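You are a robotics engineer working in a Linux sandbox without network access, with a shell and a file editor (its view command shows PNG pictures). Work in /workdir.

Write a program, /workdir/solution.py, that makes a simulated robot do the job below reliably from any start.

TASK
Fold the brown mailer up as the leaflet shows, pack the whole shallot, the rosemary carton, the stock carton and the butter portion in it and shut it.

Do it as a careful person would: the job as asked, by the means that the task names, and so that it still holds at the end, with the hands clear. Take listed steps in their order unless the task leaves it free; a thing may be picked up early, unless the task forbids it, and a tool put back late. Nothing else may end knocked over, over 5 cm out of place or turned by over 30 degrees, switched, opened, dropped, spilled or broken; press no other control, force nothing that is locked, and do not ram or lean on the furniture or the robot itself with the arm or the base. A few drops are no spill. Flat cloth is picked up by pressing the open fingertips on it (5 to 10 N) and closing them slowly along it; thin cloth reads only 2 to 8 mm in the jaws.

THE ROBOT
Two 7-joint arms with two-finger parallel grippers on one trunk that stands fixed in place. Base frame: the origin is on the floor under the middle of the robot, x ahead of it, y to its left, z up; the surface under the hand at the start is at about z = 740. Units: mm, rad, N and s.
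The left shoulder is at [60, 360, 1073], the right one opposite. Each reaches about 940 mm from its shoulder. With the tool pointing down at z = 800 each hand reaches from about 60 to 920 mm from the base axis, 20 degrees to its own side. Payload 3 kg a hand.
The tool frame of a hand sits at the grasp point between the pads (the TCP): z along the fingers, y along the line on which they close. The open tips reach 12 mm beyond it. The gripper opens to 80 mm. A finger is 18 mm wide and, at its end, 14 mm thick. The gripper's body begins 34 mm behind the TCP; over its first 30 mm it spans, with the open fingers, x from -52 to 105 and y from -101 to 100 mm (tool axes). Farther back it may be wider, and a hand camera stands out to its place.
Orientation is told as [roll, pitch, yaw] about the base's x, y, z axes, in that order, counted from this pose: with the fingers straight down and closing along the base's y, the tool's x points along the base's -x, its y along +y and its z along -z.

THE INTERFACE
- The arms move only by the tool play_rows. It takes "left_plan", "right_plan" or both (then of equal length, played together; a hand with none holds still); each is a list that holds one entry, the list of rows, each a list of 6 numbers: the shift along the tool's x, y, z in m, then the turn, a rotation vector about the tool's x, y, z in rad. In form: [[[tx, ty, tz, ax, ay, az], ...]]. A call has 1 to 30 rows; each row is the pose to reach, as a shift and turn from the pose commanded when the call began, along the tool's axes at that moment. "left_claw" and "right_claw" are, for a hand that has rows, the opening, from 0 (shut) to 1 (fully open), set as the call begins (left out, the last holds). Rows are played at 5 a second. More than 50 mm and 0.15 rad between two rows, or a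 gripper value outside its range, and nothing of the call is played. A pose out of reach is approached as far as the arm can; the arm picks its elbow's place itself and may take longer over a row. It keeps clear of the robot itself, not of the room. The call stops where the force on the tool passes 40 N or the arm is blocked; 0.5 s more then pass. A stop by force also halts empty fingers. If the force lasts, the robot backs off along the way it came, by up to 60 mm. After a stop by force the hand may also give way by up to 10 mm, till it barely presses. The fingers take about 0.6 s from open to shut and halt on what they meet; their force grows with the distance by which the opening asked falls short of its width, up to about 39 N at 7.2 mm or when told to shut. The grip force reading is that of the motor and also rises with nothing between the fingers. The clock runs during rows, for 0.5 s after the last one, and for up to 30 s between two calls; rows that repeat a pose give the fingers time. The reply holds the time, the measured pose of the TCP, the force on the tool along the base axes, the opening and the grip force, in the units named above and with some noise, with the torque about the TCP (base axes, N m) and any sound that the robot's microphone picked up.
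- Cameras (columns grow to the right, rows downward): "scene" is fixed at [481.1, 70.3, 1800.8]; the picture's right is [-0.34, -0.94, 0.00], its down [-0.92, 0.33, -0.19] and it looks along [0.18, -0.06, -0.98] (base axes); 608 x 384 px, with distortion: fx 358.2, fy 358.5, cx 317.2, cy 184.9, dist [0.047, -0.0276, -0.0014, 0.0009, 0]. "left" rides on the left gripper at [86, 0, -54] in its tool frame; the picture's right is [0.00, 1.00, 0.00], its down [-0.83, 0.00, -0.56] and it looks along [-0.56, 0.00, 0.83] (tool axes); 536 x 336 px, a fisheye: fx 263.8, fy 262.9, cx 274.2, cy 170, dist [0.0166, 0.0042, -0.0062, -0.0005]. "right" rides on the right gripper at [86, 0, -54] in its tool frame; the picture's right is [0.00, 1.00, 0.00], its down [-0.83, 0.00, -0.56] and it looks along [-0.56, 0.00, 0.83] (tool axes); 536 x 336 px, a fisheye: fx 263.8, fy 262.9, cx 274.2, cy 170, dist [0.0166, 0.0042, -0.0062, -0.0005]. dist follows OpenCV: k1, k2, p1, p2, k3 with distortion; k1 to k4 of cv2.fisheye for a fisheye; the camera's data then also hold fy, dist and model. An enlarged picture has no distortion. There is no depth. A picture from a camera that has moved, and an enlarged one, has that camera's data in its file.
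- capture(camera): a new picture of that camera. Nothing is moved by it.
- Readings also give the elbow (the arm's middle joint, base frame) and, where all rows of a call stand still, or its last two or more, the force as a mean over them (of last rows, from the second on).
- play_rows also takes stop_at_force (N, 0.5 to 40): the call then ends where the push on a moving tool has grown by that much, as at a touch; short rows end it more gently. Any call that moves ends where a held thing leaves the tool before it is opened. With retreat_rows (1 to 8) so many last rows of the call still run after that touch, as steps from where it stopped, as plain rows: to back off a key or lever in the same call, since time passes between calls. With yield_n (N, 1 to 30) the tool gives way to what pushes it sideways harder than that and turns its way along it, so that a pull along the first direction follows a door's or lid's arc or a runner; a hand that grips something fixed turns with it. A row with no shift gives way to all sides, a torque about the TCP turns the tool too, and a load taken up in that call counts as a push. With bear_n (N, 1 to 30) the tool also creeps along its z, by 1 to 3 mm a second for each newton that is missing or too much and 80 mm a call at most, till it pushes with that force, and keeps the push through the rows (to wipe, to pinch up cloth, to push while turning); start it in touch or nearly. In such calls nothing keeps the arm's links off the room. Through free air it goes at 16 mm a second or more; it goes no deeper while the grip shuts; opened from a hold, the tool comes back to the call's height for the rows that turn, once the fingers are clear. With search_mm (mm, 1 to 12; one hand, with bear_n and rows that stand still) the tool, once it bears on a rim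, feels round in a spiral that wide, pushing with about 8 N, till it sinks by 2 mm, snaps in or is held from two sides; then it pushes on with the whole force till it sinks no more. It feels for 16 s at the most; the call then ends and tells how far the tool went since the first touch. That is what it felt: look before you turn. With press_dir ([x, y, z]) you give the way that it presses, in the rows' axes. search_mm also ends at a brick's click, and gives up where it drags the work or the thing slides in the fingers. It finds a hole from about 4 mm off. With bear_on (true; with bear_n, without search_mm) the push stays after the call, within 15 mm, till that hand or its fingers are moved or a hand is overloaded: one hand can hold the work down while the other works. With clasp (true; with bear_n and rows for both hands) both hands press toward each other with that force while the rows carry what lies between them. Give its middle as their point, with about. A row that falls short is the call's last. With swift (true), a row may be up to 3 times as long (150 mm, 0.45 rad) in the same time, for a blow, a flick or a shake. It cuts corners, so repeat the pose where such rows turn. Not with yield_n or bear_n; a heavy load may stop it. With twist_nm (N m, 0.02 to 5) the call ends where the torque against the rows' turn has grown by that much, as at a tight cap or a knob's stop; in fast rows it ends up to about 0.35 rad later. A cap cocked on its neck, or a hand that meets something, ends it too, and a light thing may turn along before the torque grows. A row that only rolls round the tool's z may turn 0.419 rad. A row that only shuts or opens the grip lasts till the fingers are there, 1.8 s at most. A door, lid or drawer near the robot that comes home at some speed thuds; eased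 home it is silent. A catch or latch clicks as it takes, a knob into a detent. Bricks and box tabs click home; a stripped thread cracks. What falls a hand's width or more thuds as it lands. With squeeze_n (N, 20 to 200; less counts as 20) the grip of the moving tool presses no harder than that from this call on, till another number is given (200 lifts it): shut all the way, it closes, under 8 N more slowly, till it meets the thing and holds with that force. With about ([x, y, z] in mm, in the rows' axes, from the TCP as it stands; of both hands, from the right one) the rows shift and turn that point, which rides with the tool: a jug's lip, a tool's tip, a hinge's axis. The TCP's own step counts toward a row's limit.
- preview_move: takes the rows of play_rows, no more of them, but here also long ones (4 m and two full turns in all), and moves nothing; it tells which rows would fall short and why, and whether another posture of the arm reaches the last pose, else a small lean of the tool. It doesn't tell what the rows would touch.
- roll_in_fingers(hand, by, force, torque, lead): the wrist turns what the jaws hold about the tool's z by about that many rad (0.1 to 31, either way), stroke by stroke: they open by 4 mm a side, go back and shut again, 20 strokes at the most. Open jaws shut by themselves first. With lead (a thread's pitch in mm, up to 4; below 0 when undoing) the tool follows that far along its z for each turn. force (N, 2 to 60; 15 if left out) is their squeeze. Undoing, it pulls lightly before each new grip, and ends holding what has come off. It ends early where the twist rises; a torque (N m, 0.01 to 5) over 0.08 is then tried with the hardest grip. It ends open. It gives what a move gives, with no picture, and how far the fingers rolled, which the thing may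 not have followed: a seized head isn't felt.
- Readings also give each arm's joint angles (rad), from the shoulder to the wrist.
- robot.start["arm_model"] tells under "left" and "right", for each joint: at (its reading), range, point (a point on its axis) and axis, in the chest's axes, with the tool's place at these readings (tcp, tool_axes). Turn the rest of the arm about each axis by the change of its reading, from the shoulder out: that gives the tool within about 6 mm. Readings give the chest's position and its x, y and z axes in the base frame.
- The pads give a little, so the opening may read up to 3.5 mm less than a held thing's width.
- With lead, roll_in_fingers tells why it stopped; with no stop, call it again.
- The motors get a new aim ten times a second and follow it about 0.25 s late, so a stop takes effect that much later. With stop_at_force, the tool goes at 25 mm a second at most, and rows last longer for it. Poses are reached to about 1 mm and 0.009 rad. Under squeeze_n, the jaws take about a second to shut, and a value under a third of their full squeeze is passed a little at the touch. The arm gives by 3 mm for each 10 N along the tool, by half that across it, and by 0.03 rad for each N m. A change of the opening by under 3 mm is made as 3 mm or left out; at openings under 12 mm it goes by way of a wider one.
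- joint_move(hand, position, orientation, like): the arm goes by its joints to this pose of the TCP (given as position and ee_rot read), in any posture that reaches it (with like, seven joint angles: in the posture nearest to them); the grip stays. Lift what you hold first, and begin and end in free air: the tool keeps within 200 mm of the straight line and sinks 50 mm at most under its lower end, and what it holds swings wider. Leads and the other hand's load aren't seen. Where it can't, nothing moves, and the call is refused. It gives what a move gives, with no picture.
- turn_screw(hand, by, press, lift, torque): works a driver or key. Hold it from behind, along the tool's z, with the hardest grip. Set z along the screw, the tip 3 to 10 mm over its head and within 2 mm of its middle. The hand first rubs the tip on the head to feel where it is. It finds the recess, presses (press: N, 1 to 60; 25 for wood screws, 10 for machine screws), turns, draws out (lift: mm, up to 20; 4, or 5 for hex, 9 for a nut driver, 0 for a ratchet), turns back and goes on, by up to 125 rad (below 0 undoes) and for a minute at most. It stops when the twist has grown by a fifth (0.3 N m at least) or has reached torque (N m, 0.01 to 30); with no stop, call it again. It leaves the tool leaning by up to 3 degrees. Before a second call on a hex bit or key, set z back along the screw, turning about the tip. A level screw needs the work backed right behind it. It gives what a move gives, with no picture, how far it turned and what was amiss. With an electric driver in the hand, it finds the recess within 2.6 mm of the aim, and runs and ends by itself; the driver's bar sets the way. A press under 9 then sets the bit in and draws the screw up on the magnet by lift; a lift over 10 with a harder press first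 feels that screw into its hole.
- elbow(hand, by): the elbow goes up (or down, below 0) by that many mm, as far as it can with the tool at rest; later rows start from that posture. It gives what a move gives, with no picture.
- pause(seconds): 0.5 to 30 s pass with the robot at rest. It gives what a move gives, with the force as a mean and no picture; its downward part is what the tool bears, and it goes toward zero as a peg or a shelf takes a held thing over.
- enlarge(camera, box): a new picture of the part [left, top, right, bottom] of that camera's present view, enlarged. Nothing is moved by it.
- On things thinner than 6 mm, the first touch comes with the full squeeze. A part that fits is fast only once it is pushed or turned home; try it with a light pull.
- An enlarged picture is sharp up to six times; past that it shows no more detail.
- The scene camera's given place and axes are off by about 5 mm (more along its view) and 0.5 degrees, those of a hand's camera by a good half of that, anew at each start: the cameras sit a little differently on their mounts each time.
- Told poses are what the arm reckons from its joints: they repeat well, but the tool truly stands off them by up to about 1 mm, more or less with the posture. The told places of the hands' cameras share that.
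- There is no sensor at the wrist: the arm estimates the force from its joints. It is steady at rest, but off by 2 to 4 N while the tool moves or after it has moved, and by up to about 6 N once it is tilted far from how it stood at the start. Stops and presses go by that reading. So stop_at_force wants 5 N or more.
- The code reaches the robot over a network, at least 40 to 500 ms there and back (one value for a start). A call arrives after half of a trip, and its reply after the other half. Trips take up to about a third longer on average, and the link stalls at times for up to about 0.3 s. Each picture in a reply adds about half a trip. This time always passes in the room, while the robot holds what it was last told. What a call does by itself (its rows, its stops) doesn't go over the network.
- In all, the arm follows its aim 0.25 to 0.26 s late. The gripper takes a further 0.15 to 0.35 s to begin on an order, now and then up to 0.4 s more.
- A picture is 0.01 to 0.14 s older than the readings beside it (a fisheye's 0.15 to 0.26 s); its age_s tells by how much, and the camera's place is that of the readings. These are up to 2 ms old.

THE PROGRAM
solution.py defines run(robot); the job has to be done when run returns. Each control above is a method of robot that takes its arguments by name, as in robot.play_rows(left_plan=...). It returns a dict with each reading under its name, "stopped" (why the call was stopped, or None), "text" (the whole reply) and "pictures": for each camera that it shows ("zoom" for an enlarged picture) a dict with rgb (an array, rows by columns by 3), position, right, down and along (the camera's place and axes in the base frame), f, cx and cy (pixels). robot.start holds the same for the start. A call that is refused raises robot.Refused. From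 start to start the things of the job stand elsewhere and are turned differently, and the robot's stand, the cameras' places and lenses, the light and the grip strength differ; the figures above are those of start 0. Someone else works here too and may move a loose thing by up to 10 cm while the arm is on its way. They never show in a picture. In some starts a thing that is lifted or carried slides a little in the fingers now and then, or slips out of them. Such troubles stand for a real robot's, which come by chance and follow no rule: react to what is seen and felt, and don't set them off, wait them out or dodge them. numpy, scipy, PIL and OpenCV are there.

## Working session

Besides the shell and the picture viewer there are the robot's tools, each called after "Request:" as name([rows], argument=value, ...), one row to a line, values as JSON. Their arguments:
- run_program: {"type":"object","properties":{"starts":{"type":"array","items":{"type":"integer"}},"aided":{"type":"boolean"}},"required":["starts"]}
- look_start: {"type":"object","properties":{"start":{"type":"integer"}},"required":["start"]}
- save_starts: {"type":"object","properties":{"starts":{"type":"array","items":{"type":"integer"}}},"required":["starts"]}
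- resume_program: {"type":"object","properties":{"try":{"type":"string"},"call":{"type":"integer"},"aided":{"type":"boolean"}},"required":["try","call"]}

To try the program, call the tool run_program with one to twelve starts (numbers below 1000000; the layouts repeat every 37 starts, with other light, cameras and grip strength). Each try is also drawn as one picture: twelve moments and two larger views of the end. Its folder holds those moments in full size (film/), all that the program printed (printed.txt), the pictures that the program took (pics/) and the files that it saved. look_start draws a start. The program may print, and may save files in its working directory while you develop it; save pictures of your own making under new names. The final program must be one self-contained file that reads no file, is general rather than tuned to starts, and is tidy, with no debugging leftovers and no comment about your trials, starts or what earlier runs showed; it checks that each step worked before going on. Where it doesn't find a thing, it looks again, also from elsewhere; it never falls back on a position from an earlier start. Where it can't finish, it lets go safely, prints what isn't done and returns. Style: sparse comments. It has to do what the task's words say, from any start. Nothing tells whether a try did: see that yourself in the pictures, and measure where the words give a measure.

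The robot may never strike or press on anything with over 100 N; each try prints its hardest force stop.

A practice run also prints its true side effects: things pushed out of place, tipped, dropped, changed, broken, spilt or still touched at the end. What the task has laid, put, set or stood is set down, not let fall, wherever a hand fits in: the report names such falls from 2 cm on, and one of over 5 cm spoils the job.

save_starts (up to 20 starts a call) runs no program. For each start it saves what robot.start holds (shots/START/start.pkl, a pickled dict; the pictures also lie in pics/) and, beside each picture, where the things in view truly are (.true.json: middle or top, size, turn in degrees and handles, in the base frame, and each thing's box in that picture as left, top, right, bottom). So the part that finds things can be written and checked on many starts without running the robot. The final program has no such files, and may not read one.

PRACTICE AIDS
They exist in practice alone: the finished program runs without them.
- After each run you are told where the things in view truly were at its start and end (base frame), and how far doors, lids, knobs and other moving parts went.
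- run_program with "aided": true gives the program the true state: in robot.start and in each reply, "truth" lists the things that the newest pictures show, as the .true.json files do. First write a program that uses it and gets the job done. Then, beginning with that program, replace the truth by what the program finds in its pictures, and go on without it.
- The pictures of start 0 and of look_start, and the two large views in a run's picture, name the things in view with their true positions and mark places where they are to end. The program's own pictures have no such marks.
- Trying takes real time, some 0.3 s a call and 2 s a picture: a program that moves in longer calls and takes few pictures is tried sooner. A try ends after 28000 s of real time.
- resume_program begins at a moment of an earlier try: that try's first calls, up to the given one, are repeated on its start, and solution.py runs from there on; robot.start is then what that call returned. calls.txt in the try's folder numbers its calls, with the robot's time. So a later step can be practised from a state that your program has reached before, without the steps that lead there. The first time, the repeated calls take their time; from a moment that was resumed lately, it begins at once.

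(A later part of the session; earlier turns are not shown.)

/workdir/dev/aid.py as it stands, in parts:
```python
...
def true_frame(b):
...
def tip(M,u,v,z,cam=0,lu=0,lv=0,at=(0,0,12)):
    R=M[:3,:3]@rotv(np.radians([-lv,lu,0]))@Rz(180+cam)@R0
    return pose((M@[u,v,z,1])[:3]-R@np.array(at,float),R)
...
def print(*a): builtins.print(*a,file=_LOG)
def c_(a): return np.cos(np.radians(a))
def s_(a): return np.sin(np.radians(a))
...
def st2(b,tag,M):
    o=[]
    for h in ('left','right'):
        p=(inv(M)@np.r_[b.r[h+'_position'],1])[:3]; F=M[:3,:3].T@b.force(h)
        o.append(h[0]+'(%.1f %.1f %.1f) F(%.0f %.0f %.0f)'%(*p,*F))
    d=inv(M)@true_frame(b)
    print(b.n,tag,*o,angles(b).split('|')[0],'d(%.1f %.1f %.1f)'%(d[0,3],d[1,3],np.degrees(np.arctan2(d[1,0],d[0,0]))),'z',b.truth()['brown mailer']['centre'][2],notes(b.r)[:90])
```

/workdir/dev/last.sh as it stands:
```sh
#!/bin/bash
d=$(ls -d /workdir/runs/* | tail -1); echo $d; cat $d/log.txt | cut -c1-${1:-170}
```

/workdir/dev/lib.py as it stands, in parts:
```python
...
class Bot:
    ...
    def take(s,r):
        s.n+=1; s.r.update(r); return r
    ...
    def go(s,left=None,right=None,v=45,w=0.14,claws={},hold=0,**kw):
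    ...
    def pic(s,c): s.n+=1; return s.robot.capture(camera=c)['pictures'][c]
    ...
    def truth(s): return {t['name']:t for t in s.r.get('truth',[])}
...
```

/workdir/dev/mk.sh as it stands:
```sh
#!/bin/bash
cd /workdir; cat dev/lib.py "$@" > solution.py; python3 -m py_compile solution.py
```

Request:
resume_program(try="024_start5", call=25, aided=true)

```text
start 5: the program ran to its end; ended at 264 s after 33 calls; force stops 1, the hardest at 48 N; side effects: kit box is still touched; kit box front is still touched; kit box lid is still touched; picture: runs/025_start5/film.png
truly, at the start (base frame, mm): brown mailer middle [613.0, 9.0, 742.0], turned -172.0 degrees; whole shallot middle [640.0, 304.0, 755.0], turned -166.0 degrees; brown mailer inside top [614.0, 5.0, 743.0], turned -172.0 degrees; rosemary carton middle [480.0, 249.0, 751.0], turned -50.0 degrees; stock carton middle [588.0, -419.0, 751.0], turned 68.0 degrees; butter portion middle [448.0, -336.0, 751.0], turned 58.0 degrees; brown mailer right lid wing middle [523.0, -208.0, 742.0], turned to 0.0 degrees (shut 90.0, open 0.0); brown mailer front wall middle [599.0, 108.0, 742.0], turned to -0.0 degrees (shut 90.0, open 0.0); brown mailer lid middle [642.0, -189.0, 742.0], turned to -0.0 degrees (shut 90.0, open 0.0); brown mailer tuck flap middle [655.0, -283.0, 742.0], turned to 0.0 degrees (shut 90.0, open 0.0); brown mailer left front ear middle [734.0, 126.0, 742.0], turned to -0.0 degrees (shut 90.0, open 0.0); brown mailer right back ear middle [493.0, -109.0, 742.0], turned to -0.0 degrees (shut 90.0, open 0.0); brown mailer right front ear middle [465.0, 88.0, 742.0], turned to -0.0 degrees (shut 90.0, open 0.0); brown mailer back wall middle [628.0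, -91.0, 742.0], turned to 0.0 degrees (shut 90.0, open 0.0); brown mailer left outer wall middle [752.0, 29.0, 742.0], turned to 0.0 degrees (shut 90.0, open 0.0); brown mailer right outer wall middle [475.0, -11.0, 742.0], turned to 0.0 degrees (shut 90.0, open 0.0)
truly, at the end (base frame, mm): brown mailer middle [622.0, -4.0, 741.0], turned -173.0 degrees; whole shallot middle [640.0, 304.0, 755.0], turned -166.0 degrees; brown mailer inside top [622.0, -8.0, 743.0], turned -173.0 degrees; butter portion middle [448.0, -336.0, 751.0], turned 58.0 degrees; brown mailer front wall middle [617.0, 41.0, 762.0], turned to 140.0 degrees (shut 90.0, open 0.0); brown mailer back wall middle [634.0, -104.0, 741.0], turned to -0.0 degrees (shut 90.0, open 0.0); brown mailer left front ear middle [750.0, 63.0, 766.0], turned to -12.4 degrees (shut 90.0, open 0.0); brown mailer left back ear middle [769.0, -86.0, 742.0], turned to 0.4 degrees (shut 90.0, open 0.0); brown mailer left outer wall middle [761.0, 13.0, 742.0], turned to 0.1 degrees (shut 90.0, open 0.0); brown mailer lid middle [646.0, -202.0, 741.0], turned to 0.0 degrees (shut 90.0, open 0.0); brown mailer left wall top middle [796.0, 18.0, 742.0], turned to -0.1 degrees (shut 90.0, open 0.0); brown mailer right front ear middle [482.0, 30.0, 766.0], turned to -12.4 degrees (shut 90.0, open 0.0); brown mailer right back ear middle [499.0, -119.0, 742.0], turned to 0.2 degrees (shut 90.0, open 0.0); brown mailer right outer wall middle [483.0, -21.0, 742.0], turned to 0.1 degrees (shut 90.0, open 0.0); brown mailer left lid wing middle [766.0, -189.0, 742.0], turned to 0.6 degrees (shut 90.0, open 0.0); brown mailer left inner wall middle [830.0, 22.0, 742.0], turned to -0.0 degrees (shut 90.0, open 0.0)
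truly, parts that move: brown mailer right lid wing turns from 90 (shut) to 0 (open) degrees: 0 at the start, 0 to 0 on the way, 0 at the end; brown mailer front wall turns from 90 (shut) to 0 (open) degrees: -0 at the start, -0 to 144.3 on the way, 140 at the end; brown mailer lid turns from 90 (shut) to 0 (open) degrees: -0 at the start, -0.1 to -0 on the way, 0 at the end; brown mailer tuck flap turns from 90 (shut) to 0 (open) degrees: 0 at the start, 0 to 0 on the way, 0 at the end; brown mailer left front ear turns from 90 (shut) to 0 (open) degrees: -0 at the start, -21.5 to -0 on the way, -12.4 at the end; brown mailer right back ear turns from 90 (shut) to 0 (open) degrees: -0 at the start, -0 to 0.2 on the way, 0.2 at the end; brown mailer right front ear turns from 90 (shut) to 0 (open) degrees: -0 at the start, -21.5 to -0 on the way, -12.4 at the end; brown mailer back wall turns from 90 (shut) to 0 (open) degrees: 0 at the start, 0 to 0.9 on the way, -0 at the end
```

```bash
cd /workdir; dev/last.sh 150
```

```text
/workdir/runs/025_start5
GAP 14
1 free l(-30.1 -131.5 33.4) F(0 3 0) r(-30.4 11.3 18.2) F(3 1 19) F=48  d(0.0 -0.0 0.0) z 741.0 
GAP 10
2 95 l(-29.7 -82.8 56.2) F(-2 -3 -2) r(-30.4 11.3 18.2) F(3 1 19) F=96  d(0.0 -0.0 0.0) z 741.0 
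GAP 14
4 held30 l(-29.7 -131.7 32.9) F(-1 3 1) r(-30.7 11.4 18.2) F(2 1 19) F=56  d(-0.3 0.1 0.1) z 741.0 
GAP 10
5 95 l(-29.9 -82.2 55.9) F(-2 -3 -1) r(-30.7 11.4 18.2) F(2 1 19) F=97  d(-0.3 0.1 0.1) z 741.0 
GAP 14
9 held90 l(-30.1 -131.3 33.4) F(-1 3 1) r(-30.9 11.6 18.3) F(1 0 19) F=56  d(-0.5 0.1 0.0) z 741.0 
GAP 10
10 95 l(-29.5 -82.2 56.2) F(-2 -3 -1) r(-30.9 11.6 18.3) F(1 0 19) F=97  d(-0.7 0.1 0.0) z 741.0 
GAP 14
11 rep l(-29.8 -131.6 33.4) F(-0 3 0) r(-30.9 11.6 18.3) F(1 0 19) F=56  d(-0.7 0.1 0.0) z 741.0 
GAP 10
12 95 l(-29.6 -82.1 56.1) F(-1 -2 0) r(-30.9 11.6 18.3) F(1 0 19) F=97  d(-0.7 0.1 0.0) z 741.0 
GAP 14
13 rep l(-29.8 -132.3 33.7) F(-2 3 -0) r(-30.9 11.6 18.3) F(1 0 18) F=56  d(-0.7 0.1 0.0) z 741.0 
GAP 10
14 95 l(-30.2 -82.1 56.1) F(-2 -1 -3) r(-30.9 11.6 18.3) F(1 0 19) F=97  d(-0.7 0.1 0.0) z 741.0 
GAP 14
15 rep l(-30.1 -132.0 33.3) F(-1 1 1) r(-31.0 11.6 18.3) F(0 -0 18) F=56  d(-0.7 0.1 0.0) z 741.0 
GAP 10
16 95 l(-30.0 -82.5 55.8) F(-2 -3 0) r(-31.0 11.5 18.3) F(1 0 19) F=97  d(-0.7 0.1 0.0) z 741.0 
GAP 14
17 rep l(-30.0 -132.0 33.1) F(-2 3 1) r(-31.0 11.5 18.3) F(1 0 18) F=56  d(-0.7 0.1 0.0) z 741.0 
GAP 10
18 95 l(-29.9 -82.5 55.9) F(-0 -2 -3) r(-31.0 11.5 18.3) F(1 0 19) F=96  d(-0.7 0.1 0.0) z 741.0 
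GAP 14
19 80 l(-30.1 -94.9 55.6) F(2 2 2) r(-31.0 11.5 18.3) F(1 1 18) F=83  d(-0.7 0.1 0.0) z 741.0 
22 bear l(-29.7 -124.8 39.8) F(-1 2 0) r(-29.3 57.1 18.7) F(3 -4 19) F=56  d(-0.2 0.5 0.1) z 741.0 
23 115 l(-30.3 -64.8 54.4) F(-1 -4 1) r(-29.2 56.9 18.9) F(2 -3 20) F=116 B=1  d(-0.6 0.1 -0.0) z 743.0 
24 free l(-29.9 -124.4 39.6) F(-0 2 -0) r(-29.3 56.9 18.7) F(2 -4 20) F=62  d(-0.6 0.1 -0.0) z 741.0 
25 135 l(-30.3 -49.9 47.4) F(-1 -3 1) r(-29.5 57.7 18.7) F(1 -3 19) F=135 B=1 LFe=-1 RFe=-1  d(-0.2 0.6 -0.1) z 742.0 
26 free l(-29.8 -124.6 39.9) F(-1 2 0) r(-29.5 57.7 18.6) F(1 -3 19) F=72 LFe=-1 RFe=-1  d(-0.2 0.6 -0.1) z 741.0 
GAP 0
27 150 l(-30.7 -41.9 41.1) F(0 -10 7) r(-29.9 58.0 18.7) F(-0 -1 18) F=144 LFe=-20 RFe=-20  d(-0.9 1.1 0.0) z 741.0 
GAP 7
28 free l(-30.0 -124.7 39.9) F(-0 1 -0) r(-29.9 58.0 18.7) F(0 -1 18) F=79 LFe=-6 RFe=-6  d(-0.9 1.1 0.0) z 741.0 
GAP 0
SHORT left 15 0.08 
29 165 l(-33.8 -37.1 41.7) F(6 -20 24) r(-31.1 61.9 18.6) F(-4 6 15) F=144 LFe=-22 RFe=-22  d(-3.1 4.4 -1.0) z 741.0 
GAP 0
ABORT 30 stops so far: 1, the hardest at 48 N / stopped in row 2 (left hand): the force on the tool passed its limit at 48 N (the readings are from af
```

```bash
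cd /workdir
cat > dev/s1.py <<'E'
def ang(b,k): return b.truth().get('brown mailer '+k,{}).get('now',np.nan)
def wait(b,s): b.take(b.robot.pause(seconds=s))
def front_wall(b,P,H):
    M=true_frame(b); U=-30
    b.go(**{P:tip(M,U,-160,120,0),H:tip(M,U,15,120,90,0,25)},claws={P:0,H:1})
    b.go(**{H:tip(M,U,15,12,90,0,25,(9,0,12))})
    b.go(**{H:tip(M,U,15,3.2-10,90,0,25,(9,0,12))},v=4,hold=2)
    T=lambda v,z,l=0: tip(M,U,v,z,0,0,-l,at=(0,-13.5,12))
    M=true_frame(b)
    b.go(**{P:[T(-140,15),T(-136,3),T(-135,0)]},v=8,hold=1)
    b.go(**{P:T(-129,0)},v=2,hold=1)
    b.go(**{P:[T(-69-(60-min(a,6)*0.3)*c_(a),63*s_(a)) for a in range(2,41,2)]},hold=1); st2(b,'lift',M)
    b.go(**{P:[T(-150,45),T(-142,20),T(-140,4)]},v=10,hold=1)
    def path(a):
        l=np.clip((a-15)*0.75,0,30); e=12; push=2
        d=np.array([-c_(a),s_(a)]); n=np.array([-s_(a),-c_(a)]); C=np.array([-69,1.6])+63*d+1.6*n
        p=C-e*(np.array([-s_(l),c_(l)]) if 90-a>l else d)+[push,0]
        return T(p[0],p[1],l)
    M=true_frame(b)
    b.go(**{P:[path(a) for a in range(15,96,4)]},hold=1); st2(b,'up',M); wait(b,10)
    b.go(**{P:[path(a) for a in (85,75,65)]+[T(-145,55,30),T(-145,110,20)]},v=15); st2(b,'away',M)
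    b.go(**{H:[tip(M,U,15,20,90,0,25,(9,0,12)),tip(M,U,200,150,90)]})
def lid_lift(b,F,B):
    M=true_frame(b)
    T=lambda v,z: tip(M,0,v,z,0,at=(0,13.5,12))
    b.go(**{F:tip(M,0,-20,110,-90),B:T(335,60)},claws={F:1,B:0})
    b.go(**{F:tip(M,0,-20,10,-90),B:T(330,10)})
    b.go(**{F:tip(M,0,-20,3.2-7,-90),B:T(327,0)},v=4,hold=2); st2(b,'hold',M)
    M=true_frame(b)
    b.go(**{B:T(321,0)},v=2,hold=1); st2(b,'edge',M)
    R=lambda a: 251.5-min(a,2)*0.5-(a/30)**2*8
    for a0 in (0,8,16):
        b.go(**{B:[T(69+R(a)*c_(a),R(a)*s_(a)) for a in np.arange(a0+0.8,a0+8.1,0.8)]},hold=1); st2(b,'lift',M)
    wait(b,8)
    b.go(**{B:[T(69+R(a)*c_(a),R(a)*s_(a)) for a in (20,16,12)]+[T(345,55)]},v=15,hold=1); st2(b,'free',M)
def plough(b,F,B):
    M=true_frame(b)
    T=lambda v,z,l: tip(M,0,v,z,90,0,l,at=(-9,0,12))
    b.go(**{B:[T(345,55,22),T(335,12,22)]},claws={B:1})
    for seg in ([(314,12,22)],[(311,30,33),(307,50,42)],[(296,90,55),(280,120,60)],[(245,128,65),(215,128,82)],[(170,122,82),(135,108,72)],[(108,90,62),(88,68,52)],[(73,52,42),(61,52,40)]):
        b.go(**{B:[T(*p) for p in seg]},v=8,w=0.08,hold=1); st2(b,str(seg[-1]),M)
    wait(b,10)
    b.go(**{B:[T(*p) for p in ((88,68,52),(108,90,62),(135,108,72),(150,112,75))]},v=12,hold=1); st2(b,'free',M)
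E
cat > dev/m.py <<'E'
def main(b):
    front_wall(b,'left','right'); print('CALL',b.n)
    lid_lift(b,'left','right'); print('CALL',b.n)
    plough(b,'left','right'); print('CALL',b.n)
E
dev/mk.sh dev/aid.py dev/s1.py dev/m.py
```

```text
(no output)
```

Request:
run_program(starts=[5], aided=true)

```text
start 5: the program ran to its end; ended at 109 s after 30 calls; force stops 0; side effects: kit box is still touched; picture: runs/026_start5/film.png
truly, at the start (base frame, mm): brown mailer middle [613.0, 9.0, 742.0], turned -172.0 degrees; whole shallot middle [640.0, 304.0, 755.0], turned -166.0 degrees; brown mailer inside top [614.0, 5.0, 743.0], turned -172.0 degrees; rosemary carton middle [480.0, 249.0, 751.0], turned -50.0 degrees; stock carton middle [588.0, -419.0, 751.0], turned 68.0 degrees; butter portion middle [448.0, -336.0, 751.0], turned 58.0 degrees; brown mailer right lid wing middle [523.0, -208.0, 742.0], turned to 0.0 degrees (shut 90.0, open 0.0); brown mailer front wall middle [599.0, 108.0, 742.0], turned to -0.0 degrees (shut 90.0, open 0.0); brown mailer lid middle [642.0, -189.0, 742.0], turned to -0.0 degrees (shut 90.0, open 0.0); brown mailer tuck flap middle [655.0, -283.0, 742.0], turned to 0.0 degrees (shut 90.0, open 0.0); brown mailer left front ear middle [734.0, 126.0, 742.0], turned to -0.0 degrees (shut 90.0, open 0.0); brown mailer right back ear middle [493.0, -109.0, 742.0], turned to -0.0 degrees (shut 90.0, open 0.0); brown mailer right front ear middle [465.0, 88.0, 742.0], turned to -0.0 degrees (shut 90.0, open 0.0); brown mailer back wall middle [628.0, -91.0, 742.0], turned to 0.0 degrees (shut 90.0, open 0.0); brown mailer left outer wall middle [752.0, 29.0, 742.0], turned to 0.0 degrees (shut 90.0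, open 0.0); brown mailer right outer wall middle [475.0, -11.0, 742.0], turned to 0.0 degrees (shut 90.0, open 0.0)
truly, at the end (base frame, mm): brown mailer middle [615.0, 14.0, 741.0], turned -172.0 degrees; whole shallot middle [640.0, 304.0, 755.0], turned -166.0 degrees; brown mailer inside top [616.0, 10.0, 743.0], turned -172.0 degrees; rosemary carton middle [480.0, 249.0, 751.0], turned -50.0 degrees; stock carton middle [588.0, -419.0, 751.0], turned 68.0 degrees; butter portion middle [448.0, -336.0, 751.0], turned 58.0 degrees; brown mailer lid middle [634.0, -120.0, 817.0], turned to 80.1 degrees (shut 90.0, open 0.0); brown mailer tuck flap middle [636.0, -133.0, 910.0], turned to -19.1 degrees (shut 90.0, open 0.0); brown mailer front wall middle [603.0, 100.0, 767.0], turned to 54.9 degrees (shut 90.0, open 0.0); brown mailer back wall middle [629.0, -86.0, 746.0], turned to 7.3 degrees (shut 90.0, open 0.0); brown mailer right lid wing middle [514.0, -137.0, 819.0], turned to -1.4 degrees (shut 90.0, open 0.0); brown mailer left lid wing middle [753.0, -104.0, 819.0], turned to -1.4 degrees (shut 90.0, open 0.0); brown mailer left outer wall middle [754.0, 33.0, 742.0], turned to 0.0 degrees (shut 90.0, open 0.0); brown mailer right outer wall middle [477.0, -6.0, 742.0], turned to 0.1 degrees (shut 90.0, open 0.0); brown mailer left front ear middle [738.0, 118.0, 766.0], turned to -0.0 degrees (shut 90.0, open 0.0); brown mailer right front ear middle [469.0, 81.0, 766.0], turned to -0.0 degrees (shut 90.0, open 0.0)
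truly, parts that move: brown mailer right lid wing turns from 90 (shut) to 0 (open) degrees: 0 at the start, -1.6 to 0 on the way, -1.4 at the end; brown mailer front wall turns from 90 (shut) to 0 (open) degrees: -0 at the start, -0 to 95.7 on the way, 54.9 at the end; brown mailer lid turns from 90 (shut) to 0 (open) degrees: -0 at the start, -0 to 135.9 on the way, 80.1 at the end; brown mailer tuck flap turns from 90 (shut) to 0 (open) degrees: 0 at the start, -37.3 to 7.1 on the way, -19.1 at the end; brown mailer left front ear turns from 90 (shut) to 0 (open) degrees: -0 at the start, -0 to -0 on the way, -0 at the end; brown mailer right back ear turns from 90 (shut) to 0 (open) degrees: -0 at the start, -0 to 0.3 on the way, 0.3 at the end; brown mailer right front ear turns from 90 (shut) to 0 (open) degrees: -0 at the start, -0 to -0 on the way, -0 at the end; brown mailer back wall turns from 90 (shut) to 0 (open) degrees: 0 at the start, 0 to 24 on the way, 7.3 at the end
```

```bash
cd /workdir; dev/last.sh 170
```

```text
/workdir/runs/026_start5
GAP 13
6 lift l(-30.2 -130.9 52.2) F(-2 -7 1) r(-31.0 12.7 18.4) F(4 1 20) F=39  d(-0.4 0.7 0.3) z 741.0 
GAP 9
8 up l(-29.9 -83.3 55.9) F(-0 -3 -1) r(-30.8 12.3 18.4) F(3 1 20) F=96  d(-0.5 0.1 -0.2) z 741.0 
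10 away l(-29.4 -162.2 116.5) F(-2 1 0) r(-31.0 12.2 18.4) F(3 1 19) F=55  d(-0.6 0.1 -0.2) z 741.0 
CALL 11
14 hold l(-0.8 -19.8 15.0) F(2 -2 14) r(0.0 340.4 12.7) F(-1 -1 3) F=55  d(-0.0 0.3 -0.0) z 741.0 
15 edge l(-0.8 -20.1 15.0) F(2 -2 14) r(0.8 336.3 12.8) F(1 3 4) F=55  d(0.0 -0.0 -0.0) z 741.0 
16 lift l(-0.8 -20.2 15.0) F(2 -3 14) r(0.8 332.6 46.8) F(-1 7 0) F=55 B=4 lid=5  d(0.0 -0.0 -0.1) z 741.0 
17 lift l(-0.8 -20.3 15.0) F(2 -3 14) r(0.7 324.5 80.8) F(0 8 2) F=55 B=7 lid=10 tuck=3  d(-0.0 -0.4 0.1) z 741.0 
18 lift l(-0.9 -20.5 15.0) F(1 -3 14) r(0.1 311.3 113.4) F(-0 9 2) F=55 B=8 lid=19 tuck=7  d(-0.1 -0.6 0.1) z 741.0 
20 free l(-1.0 -20.6 15.0) F(1 -3 14) r(0.3 357.8 67.3) F(1 -1 0) F=55 lid=7 tuck=1  d(-0.0 -0.7 0.1) z 741.0 
CALL 20
22 (314, 12, 22) l(-1.0 -19.8 15.0) F(2 -2 15) r(0.2 330.0 20.8) F(-1 5 -0) F=55 lid=7 tuck=1  d(-0.2 0.0 -0.0) z 741.0 
23 (307, 50, 42) l(-1.0 -19.9 15.0) F(2 -3 15) r(0.8 321.5 53.3) F(-1 -2 -3) F=55 B=4 lid=12 tuck=1  d(-0.4 0.1 0.2) z 741.0 
24 (280, 120, 60) l(-1.1 -19.8 15.0) F(2 -3 15) r(0.3 295.2 118.2) F(-2 0 -2) F=55 B=14 lid=21 tuck=2  d(-0.4 0.1 0.2) z 741.0 
25 (215, 128, 82) l(-1.1 -19.8 15.0) F(2 -2 14) r(0.3 229.3 121.7) F(-3 4 0) F=55 B=24 lid=25 tuck=1  d(-0.4 0.1 0.2) z 741.0 
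26 (135, 108, 72) l(-1.2 -19.4 15.0) F(2 -2 14) r(0.6 149.9 103.3) F(-2 2 1) F=55 B=19 lid=68 tuck=1  d(-0.4 0.1 0.2) z 741.0 
27 (88, 68, 52) l(-1.2 -19.4 15.0) F(1 -1 13) r(-0.0 105.2 70.6) F(1 3 4) F=55 B=6 lid=119 tuck=-6  d(-0.4 0.1 0.2) z 741.0 
SHORT right 12 0.01 
28 (61, 52, 40) l(-2.6 -23.2 14.8) F(1 -11 16) r(-2.4 87.0 59.7) F(0 18 6) F=55 lid=136 tuck=-37 LW=-1 RW=-1  d(-1.9 -6.1 -0.1) z 741.0 
SHORT right 12 0.01 
30 free l(-1.9 -20.4 15.0) F(0 -4 15) r(2.7 152.8 101.7) F(-3 -0 -1) F=55 B=7 lid=80 tuck=-19 LW=-1 RW=-1  d(-1.5 -5.0 -0.2) z 741.0 
CALL 30
```

```bash
cd /workdir; python3 - <<'E'
s=open('dev/s1.py').read()
s=s[:s.index('def lid_lift')]
s+='''def chain(B,d,f,s,off=1.6):
    p=np.array([69,1.6])+63.2*np.array([c_(B),s_(B)])+134.4*np.array([c_(B+d),s_(B+d)]); a=B+d+f
    return p+s*np.array([c_(a),s_(a)])+off*np.array([s_(a),-c_(a)])
def lid_lift(b,F,B):
    M=true_frame(b)
    T=lambda v,z: tip(M,0,v,z,0,at=(0,13.5,12))
    b.go(**{F:tip(M,0,-20,110,-90),B:T(335,60)},claws={F:1,B:0})
    b.go(**{F:tip(M,0,-20,10,-90),B:T(330,10)})
    b.go(**{F:tip(M,0,-20,3.2-8,-90),B:T(327,0)},v=4,hold=2); st2(b,'hold',M)
    M=true_frame(b)
    b.go(**{B:T(321,0)},v=2,hold=1); st2(b,'edge',M)
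    R=lambda a: 251.5-min(a,2)*0.5-(a/30)**2*8
    b.go(**{B:[T(69+R(a)*c_(a),R(a)*s_(a)) for a in np.r_[0.5:3:0.5,3:34:1.5]]},hold=1); st2(b,'lift',M)
    wait(b,8)
    b.go(**{B:[T(69+R(a)*c_(a),R(a)*s_(a)) for a in (27,22,17)]+[T(345,75)]},v=15,hold=1); st2(b,'free',M)
def lid_raise(b,F,B):
    M=true_frame(b)
    T=lambda v,z,l: tip(M,0,v,z,90,0,l,at=(-9,0,12))
    b.go(**{B:[T(345,75,25),T(340,20,25)]},claws={B:1})
    b.go(**{B:T(322,18,27)},v=8); st2(b,'under',M)
    for a,d,l in ((3,19,42),(10,25,50),(20,31,50),(35,35,50),(55,40,50)):
        b.go(**{B:T(*chain(a,d,3,32),l)},v=6,w=0.06,hold=1); st2(b,f'{a},{d}',M)
    wait(b,8)
    b.go(**{B:[T(*chain(a,d,3,32),50) for a,d in ((45,33),(35,26),(25,20))]+[T(300,150,45)]},v=15,hold=1); st2(b,'free',M)
def wall_pt(a,s=52): return np.array([69,1.6])+s*np.array([c_(a),s_(a)])+1.6*np.array([s_(a),-c_(a)])
def plough(b,F,B):
    M=true_frame(b)
    T=lambda v,z,l: tip(M,0,v,z,90,0,l,at=(-9,0,12))
    b.go(**{B:[T(260,42,38),T(190,42,38)]},v=25)
    for v in (160,135,115):
        b.go(**{B:T(v,42,38)},v=6,hold=1); st2(b,f'v{v}',M)
    for a in (55,75,95):
        b.go(**{B:[T(*wall_pt(x),38) for x in (a-10,a-5,a) if x>=50]},v=4,hold=1); st2(b,f'a{a}',M)
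    wait(b,8)
    b.go(**{B:[T(*wall_pt(x),38) for x in (85,75,65,58)]},v=8,hold=1); st2(b,'free',M)
def squeeze(b,F,B):
    M=true_frame(b)
    TB=lambda a: tip(M,0,*wall_pt(a),90,0,38,at=(-9,0,12))
    TF=lambda a: tip(M,0,*(wall_pt(a)*[-1,1]),-90,0,-38,at=(-9,0,12))
    b.go(**{F:[tip(M,0,-20,90,-90),tip(M,0,-130,90,-90,0,-30),tip(M,0,-135,45,-90,0,-38,at=(-9,0,12))]},v=25)
    b.go(**{F:TF(58)},v=6,hold=1); st2(b,'front',M)
    for a in (78,98,118,128,138):
        al=np.linspace(a-(20 if a<120 else 10),a,6)[1:]
        b.go(**{F:[TF(x) for x in al],B:[TB(x) for x in al]},hold=1); st2(b,f'a{a}',M)
    b.pic('scene'); wait(b,12)
    al=np.arange(133,64,-5)
    b.go(**{F:[TF(x) for x in al],B:[TB(x) for x in al]},hold=1)
    b.go(**{F:tip(M,0,-170,100,-90,0,-30),B:tip(M,0,200,100,90,0,30)}); st2(b,'free',M)
'''
open('dev/s1.py','w').write(s)
E
cat > dev/m.py <<'E'
def main(b):
    lid_lift(b,'left','right'); print('CALL',b.n)
    lid_raise(b,'left','right'); print('CALL',b.n)
    plough(b,'left','right'); print('CALL',b.n)
    squeeze(b,'left','right'); print('CALL',b.n)
E
dev/mk.sh dev/aid.py dev/s1.py dev/m.py
```

```text
(no output)
```

Request:
resume_program(try="026_start5", call=11, aided=true)

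```text
start 5: the program ran to its end; ended at 53 s after 6 calls; force stops 1, the hardest at 40 N; side effects: kit box is still touched; picture: runs/027_start5/film.png
truly, at the start (base frame, mm): brown mailer middle [613.0, 9.0, 742.0], turned -172.0 degrees; whole shallot middle [640.0, 304.0, 755.0], turned -166.0 degrees; brown mailer inside top [614.0, 5.0, 743.0], turned -172.0 degrees; rosemary carton middle [480.0, 249.0, 751.0], turned -50.0 degrees; stock carton middle [588.0, -419.0, 751.0], turned 68.0 degrees; butter portion middle [448.0, -336.0, 751.0], turned 58.0 degrees; brown mailer right lid wing middle [523.0, -208.0, 742.0], turned to 0.0 degrees (shut 90.0, open 0.0); brown mailer front wall middle [599.0, 108.0, 742.0], turned to -0.0 degrees (shut 90.0, open 0.0); brown mailer lid middle [642.0, -189.0, 742.0], turned to -0.0 degrees (shut 90.0, open 0.0); brown mailer tuck flap middle [655.0, -283.0, 742.0], turned to 0.0 degrees (shut 90.0, open 0.0); brown mailer left front ear middle [734.0, 126.0, 742.0], turned to -0.0 degrees (shut 90.0, open 0.0); brown mailer right back ear middle [493.0, -109.0, 742.0], turned to -0.0 degrees (shut 90.0, open 0.0); brown mailer right front ear middle [465.0, 88.0, 742.0], turned to -0.0 degrees (shut 90.0, open 0.0); brown mailer back wall middle [628.0, -91.0, 742.0], turned to 0.0 degrees (shut 90.0, open 0.0); brown mailer left outer wall middle [752.0, 29.0, 742.0], turned to 0.0 degrees (shut 90.0, open 0.0); brown mailer right outer wall middle [475.0, -11.0, 742.0], turned to 0.0 degrees (shut 90.0, open 0.0)
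truly, at the end (base frame, mm): brown mailer middle [615.0, 8.0, 741.0], turned -172.0 degrees; whole shallot middle [640.0, 304.0, 755.0], turned -166.0 degrees; brown mailer inside top [616.0, 4.0, 743.0], turned -172.0 degrees; rosemary carton middle [480.0, 249.0, 751.0], turned -50.0 degrees; stock carton middle [588.0, -419.0, 751.0], turned 68.0 degrees; butter portion middle [448.0, -336.0, 751.0], turned 58.0 degrees; brown mailer tuck flap middle [656.0, -284.0, 742.0], turned to 0.0 degrees (shut 90.0, open 0.0); brown mailer front wall middle [603.0, 94.0, 767.0], turned to 55.2 degrees (shut 90.0, open 0.0); brown mailer back wall middle [629.0, -92.0, 742.0], turned to 0.0 degrees (shut 90.0, open 0.0); brown mailer lid middle [643.0, -190.0, 742.0], turned to -0.0 degrees (shut 90.0, open 0.0); brown mailer left outer wall middle [754.0, 27.0, 742.0], turned to 0.1 degrees (shut 90.0, open 0.0); brown mailer right outer wall middle [476.0, -12.0, 742.0], turned to 0.0 degrees (shut 90.0, open 0.0); brown mailer left front ear middle [738.0, 112.0, 766.0], turned to 0.0 degrees (shut 90.0, open 0.0); brown mailer right front ear middle [468.0, 74.0, 766.0], turned to -0.0 degrees (shut 90.0, open 0.0); brown mailer left wall top middle [788.0, 32.0, 742.0], turned to -0.0 degrees (shut 90.0, open 0.0); brown mailer right wall top middle [442.0, -17.0, 742.0], turned to -0.0 degrees (shut 90.0, open 0.0)
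truly, parts that move: brown mailer right lid wing turns from 90 (shut) to 0 (open) degrees: 0 at the start, 0 to 0 on the way, 0 at the end; brown mailer front wall turns from 90 (shut) to 0 (open) degrees: -0 at the start, -0 to 95.7 on the way, 55.2 at the end; brown mailer lid turns from 90 (shut) to 0 (open) degrees: -0 at the start, -0 to -0 on the way, -0 at the end; brown mailer tuck flap turns from 90 (shut) to 0 (open) degrees: 0 at the start, 0 to 0 on the way, 0 at the end; brown mailer left front ear turns from 90 (shut) to 0 (open) degrees: -0 at the start, -0 to -0 on the way, 0 at the end; brown mailer right back ear turns from 90 (shut) to 0 (open) degrees: -0 at the start, -0 to -0 on the way, 0 at the end; brown mailer right front ear turns from 90 (shut) to 0 (open) degrees: -0 at the start, -0 to -0 on the way, -0 at the end; brown mailer back wall turns from 90 (shut) to 0 (open) degrees: 0 at the start, 0 to 0 on the way, 0 at the end
```

```bash
cd /workdir; dev/last.sh 170
```

```text
/workdir/runs/027_start5
ABORT 3 stops so far: 1, the hardest at 40 N / stopped in row 6 (left hand): the force on the tool passed its limit at 40 N (the readings are from after the stop); the co
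```

```bash
cd /workdir; ls; cat dev/lib.py; cat dev/aid.py
```

```text
__pycache__
dev
pics
runs
shots
solution.py
start0
view
import numpy as np, cv2
from scipy.spatial.transform import Rotation as Rot
R0 = np.diag([-1.0, 1.0, -1.0])
def rotv(v): return Rot.from_rotvec(np.asarray(v,float)).as_matrix()
def logv(R): return Rot.from_matrix(R).as_rotvec()
def Rx(a): return rotv([np.radians(a),0,0])
def Ry(a): return rotv([0,np.radians(a),0])
def Rz(a): return rotv([0,0,np.radians(a)])
def pose(p,R=np.eye(3)):
    T=np.eye(4); T[:3,:3]=R; T[:3,3]=p; return T
inv=np.linalg.inv
def blend(A,B,t):
    return pose(A[:3,3]+(B[:3,3]-A[:3,3])*t, A[:3,:3]@rotv(logv(A[:3,:3].T@B[:3,:3])*t))
NEUTRAL={'left':-np.pi/2,'right':np.pi/2}
def split(h,T):
    Q=T[:3,:3]@R0; z=Q[:,2]; ax=np.array([-z[1],z[0],0.0]); n=np.linalg.norm(ax)
    sw=ax/n*np.arctan2(n,z[2]) if n>1e-9 else ax*0
    W=rotv(-sw)@Q; yaw=np.arctan2(W[1,0],W[0,0])
    return np.r_[T[:3,3],sw[:2],(yaw-NEUTRAL[h]+np.pi)%(2*np.pi)-np.pi+NEUTRAL[h]]
def join(x): return pose(x[:3],rotv([x[3],x[4],0])@rotv([0,0,x[5]])@R0)
def gap(A,B): return np.linalg.norm(A[:3,3]-B[:3,3]), np.linalg.norm(logv(A[:3,:3].T@B[:3,:3]))
def notes(r): return ' / '.join(l for l in r['text'].split('\n') if not l.startswith(('left_','right_','time','chest')) and 'joints allow' not in l)
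class Bot:
    def __init__(s,robot):
        s.robot=robot; s.r=dict(robot.start); s.cmd={h:s.at(h) for h in ('left','right')}; s.n=0
    def at(s,h): return pose(s.r[h+'_position'],Rot.from_euler('xyz',s.r[h+'_ee_rot']).as_matrix()@R0)
    def force(s,h): return np.array(s.r[h+'_wrist_force'])
    def take(s,r):
        s.n+=1; s.r.update(r); return r
    def play(s,plans,claws={},**kw):
        a=dict(kw)
        for h,P in plans.items():
            I=inv(s.cmd[h]); a[h+'_plan']=[[[float(v) for v in np.r_[(I@T)[:3,3]/1000,logv((I@T)[:3,:3])]] for T in P]]
            if h in claws: a[h+'_claw']=float(claws[h])
        r=s.take(s.robot.play_rows(**a))
        for h,P in plans.items():
            d,an=gap(P[-1],s.at(h))
            if (d>12 or an>0.08) and not r['stopped'] and not kw: print('SHORT',h,round(d),round(an,2),notes(r)); d=99
            s.cmd[h]=s.at(h) if r['stopped'] or d>12 or 'bear_n' in kw or 'yield_n' in kw else P[-1]
        if r['stopped'] and 'passed its limit' in r['text']: s.cmd={h:s.at(h) for h in s.cmd}
        return r
    def go(s,left=None,right=None,v=45,w=0.14,claws={},hold=0,**kw):
        W={h:(P if isinstance(P,list) else [P]) for h,P in (('left',left),('right',right)) if P is not None}
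        K=max(len(P) for P in W.values()); rows={h:[] for h in W}; last={h:s.cmd[h] for h in W}
        for k in range(K):
            tg={h:W[h][min(k,len(W[h])-1)] for h in W}
            a={h:split(h,last[h]) for h in W}; d={h:split(h,tg[h])-a[h] for h in W}
            n=max(1,int(np.ceil(max(max(np.linalg.norm(x[:3])/v,(np.linalg.norm(x[3:5])+abs(x[5]))/w) for x in d.values())-1e-6)))
            for h in W: rows[h]+=[join(a[h]+d[h]*(i+1)/n) for i in range(n)]
            last=tg
        for h in W: rows[h]+=[rows[h][-1]]*hold
        N=len(rows[h])
        for i in range(0,N,30):
            r=s.play({h:rows[h][i:i+30] for h in W},claws if i==0 else {},**kw)
            if r['stopped']: break
        return r
    def claw(s,h,c,n=4,**kw): return s.play({h:[s.cmd[h]]*n},{h:c},**kw)
    def pic(s,c): s.n+=1; return s.robot.capture(camera=c)['pictures'][c]
    def zoom(s,c,box): s.n+=1; return s.robot.enlarge(camera=c,box=[int(v) for v in box])['pictures']['zoom']
    def truth(s): return {t['name']:t for t in s.r.get('truth',[])}
    def show(s,h,tag=''):
        print(s.n,tag,h,s.r[h+'_position'],'F',s.r[h+'_wrist_force'],'T',s.r[h+'_torque'],'w',s.r[h+'_grip_width'],s.r['stopped'] or '')
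def down(p,yaw=0,pitch=0,roll=0): return pose(p,Rz(yaw)@Ry(pitch)@Rx(roll)@R0)
SHORT={'front wall':'F','back wall':'B','lid':'lid','tuck flap':'tuck','left front ear':'LFe','right front ear':'RFe','left back ear':'LBe','right back ear':'RBe','left outer wall':'LO','right outer wall':'RO','left wall top':'LT','right wall top':'RT','left inner wall':'LI','right inner wall':'RI','left lid wing':'LW','right lid wing':'RW'}
def angles(b):
    t=b.truth(); m=t.get('brown mailer',{})
    return ' '.join(f"{v}={t['brown mailer '+k]['now']:.0f}" for k,v in SHORT.items() if 'brown mailer '+k in t and abs(t['brown mailer '+k]['now'])>0.5)+f" | {m.get('centre')} {m.get('yaw')} {m.get('tilt')}"
def true_frame(b):
    t=b.truth(); m=t['brown mailer']; c=np.array(m['centre'],float); a=m['yaw']
    loc={'left outer wall':(-108.2,0),'right outer wall':(108.2,0),'front wall':(0,-69),'back wall':(0,69)}
    for k,l in (('left inner wall',(-178,0)),('right inner wall',(178,0)),('lid',(0,132.2)),('tuck flap',(0,266.6))):
        if 'brown mailer '+k in t and abs(t['brown mailer '+k]['pivot'][2]-741.6)<1.5: loc[k]=l
    A=[(0,0)];B=[c[:2]]
    for k,l in loc.items():
        if 'brown mailer '+k in t: A.append(l); B.append(t['brown mailer '+k]['pivot'][:2])
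    A=np.array(A,float);B=np.array(B,float)
    if len(A)>2:
        a0=A-A.mean(0); b0=B-B.mean(0); a=np.degrees(np.arctan2((a0[:,0]*b0[:,1]-a0[:,1]*b0[:,0]).sum(),(a0*b0).sum()))
        c[:2]=B.mean(0)-Rz(a)[:2,:2]@A.mean(0)
    return pose([c[0],c[1],740],Rz(a))
def st(b,h,tag='',M=None):
    p=np.array(b.r[h+'_position']); F=b.force(h)
    if M is not None: p=(inv(M)@np.r_[p,1])[:3]; F=M[:3,:3].T@F
    snd=notes(b.r).replace("the force on the tool changed by as much as was asked; the commanded pose now lies on the row's line, as far along as the tool got",'touch')
    print(b.n,tag,h[0],np.round(p,1).tolist(),'F',np.round(F,1).tolist(),'w',b.r[h+'_grip_width'],angles(b),snd)
def tip(M,u,v,z,cam=0,lu=0,lv=0,at=(0,0,12)):
    R=M[:3,:3]@rotv(np.radians([-lv,lu,0]))@Rz(180+cam)@R0
    return pose((M@[u,v,z,1])[:3]-R@np.array(at,float),R)
import builtins
_LOG=open('log.txt','w',buffering=1)
def print(*a): builtins.print(*a,file=_LOG)
def c_(a): return np.cos(np.radians(a))
def s_(a): return np.sin(np.radians(a))
def press(b,h,T,n=20):
    up=pose([0,0,10])@T; b.go(**{h:up})
    b.go(**{h:pose([0,0,-5])@T},v=2,stop_at_force=6)
    return b.play({h:[b.cmd[h]]*3},bear_n=n,bear_on=True,press_dir=[float(x) for x in b.cmd[h][:3,:3].T@[0,0,-1]])
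def _box(x0,x1,y0,y1,z0,z1): return np.array([[x0,y0,z0],[x1,y1,z1]],float)
HANDBOX=[_box(-24,24,-104,104,-115,-34),_box(-52,-28,-16,16,-85,-44),_box(76,113,-16,16,-85,-48),_box(24,80,-8,8,-100,-68),_box(-45,45,-45,45,-260,-105),_box(-30,30,-92,92,-165,-115),_box(-10,10,-60,60,-34,12)]
_PTS=np.concatenate([np.stack(np.meshgrid(*[np.linspace(B[0,i],B[1,i],max(2,int((B[1,i]-B[0,i])/14))) for i in range(3)]),-1).reshape(-1,3) for B in HANDBOX])
def hand_gap(A,B):
    d=1e9
    for T in (inv(A)@B,inv(B)@A):
        P=_PTS@T[:3,:3].T+T[:3,3]
        for X in HANDBOX: d=min(d,np.linalg.norm(np.maximum(0,np.maximum(X[0]-P,P-X[1])),axis=1).min())
    return d
_play=Bot.play
def _checked(s,plans,claws={},**kw):
    n=len(next(iter(plans.values())))
    g=min(hand_gap(*[plans[h][i] if h in plans else s.cmd[h] for h in ('left','right')]) for i in list(range(0,n,3))+[n-1])
    if g<15: print('GAP',round(g))
    r=_play(s,plans,claws,**kw)
    if 'would meet' in r['text'] or (r['stopped'] and 'stop_at_force' not in kw): print('ABORT',s.n,notes(r)[:200]); raise Quit
    return r
Bot.play=_checked
class Quit(Exception): pass
def run(robot):
    b=Bot(robot)
    try: main(b)
    except Quit: b.pic('scene'); b.pic('left'); b.pic('right')
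def lean_on(b,h,T,n=20):
    b.go(**{h:pose([0,0,8])@T},v=20,hold=1); f0=b.force(h)[2]
    b.go(**{h:pose([0,0,-n*0.22])@T},v=4,hold=2)
    f=b.force(h)[2]-f0
    if abs(f-n)>4: b.go(**{h:pose([0,0,(f-n)*0.25])@b.cmd[h]},hold=2)
def st2(b,tag,M):
    o=[]
    for h in ('left','right'):
        p=(inv(M)@np.r_[b.r[h+'_position'],1])[:3]; F=M[:3,:3].T@b.force(h)
        o.append(h[0]+'(%.1f %.1f %.1f) F(%.0f %.0f %.0f)'%(*p,*F))
    d=inv(M)@true_frame(b)
    print(b.n,tag,*o,angles(b).split('|')[0],'d(%.1f %.1f %.1f)'%(d[0,3],d[1,3],np.degrees(np.arctan2(d[1,0],d[0,0]))),'z',b.truth()['brown mailer']['centre'][2],notes(b.r)[:90])
```

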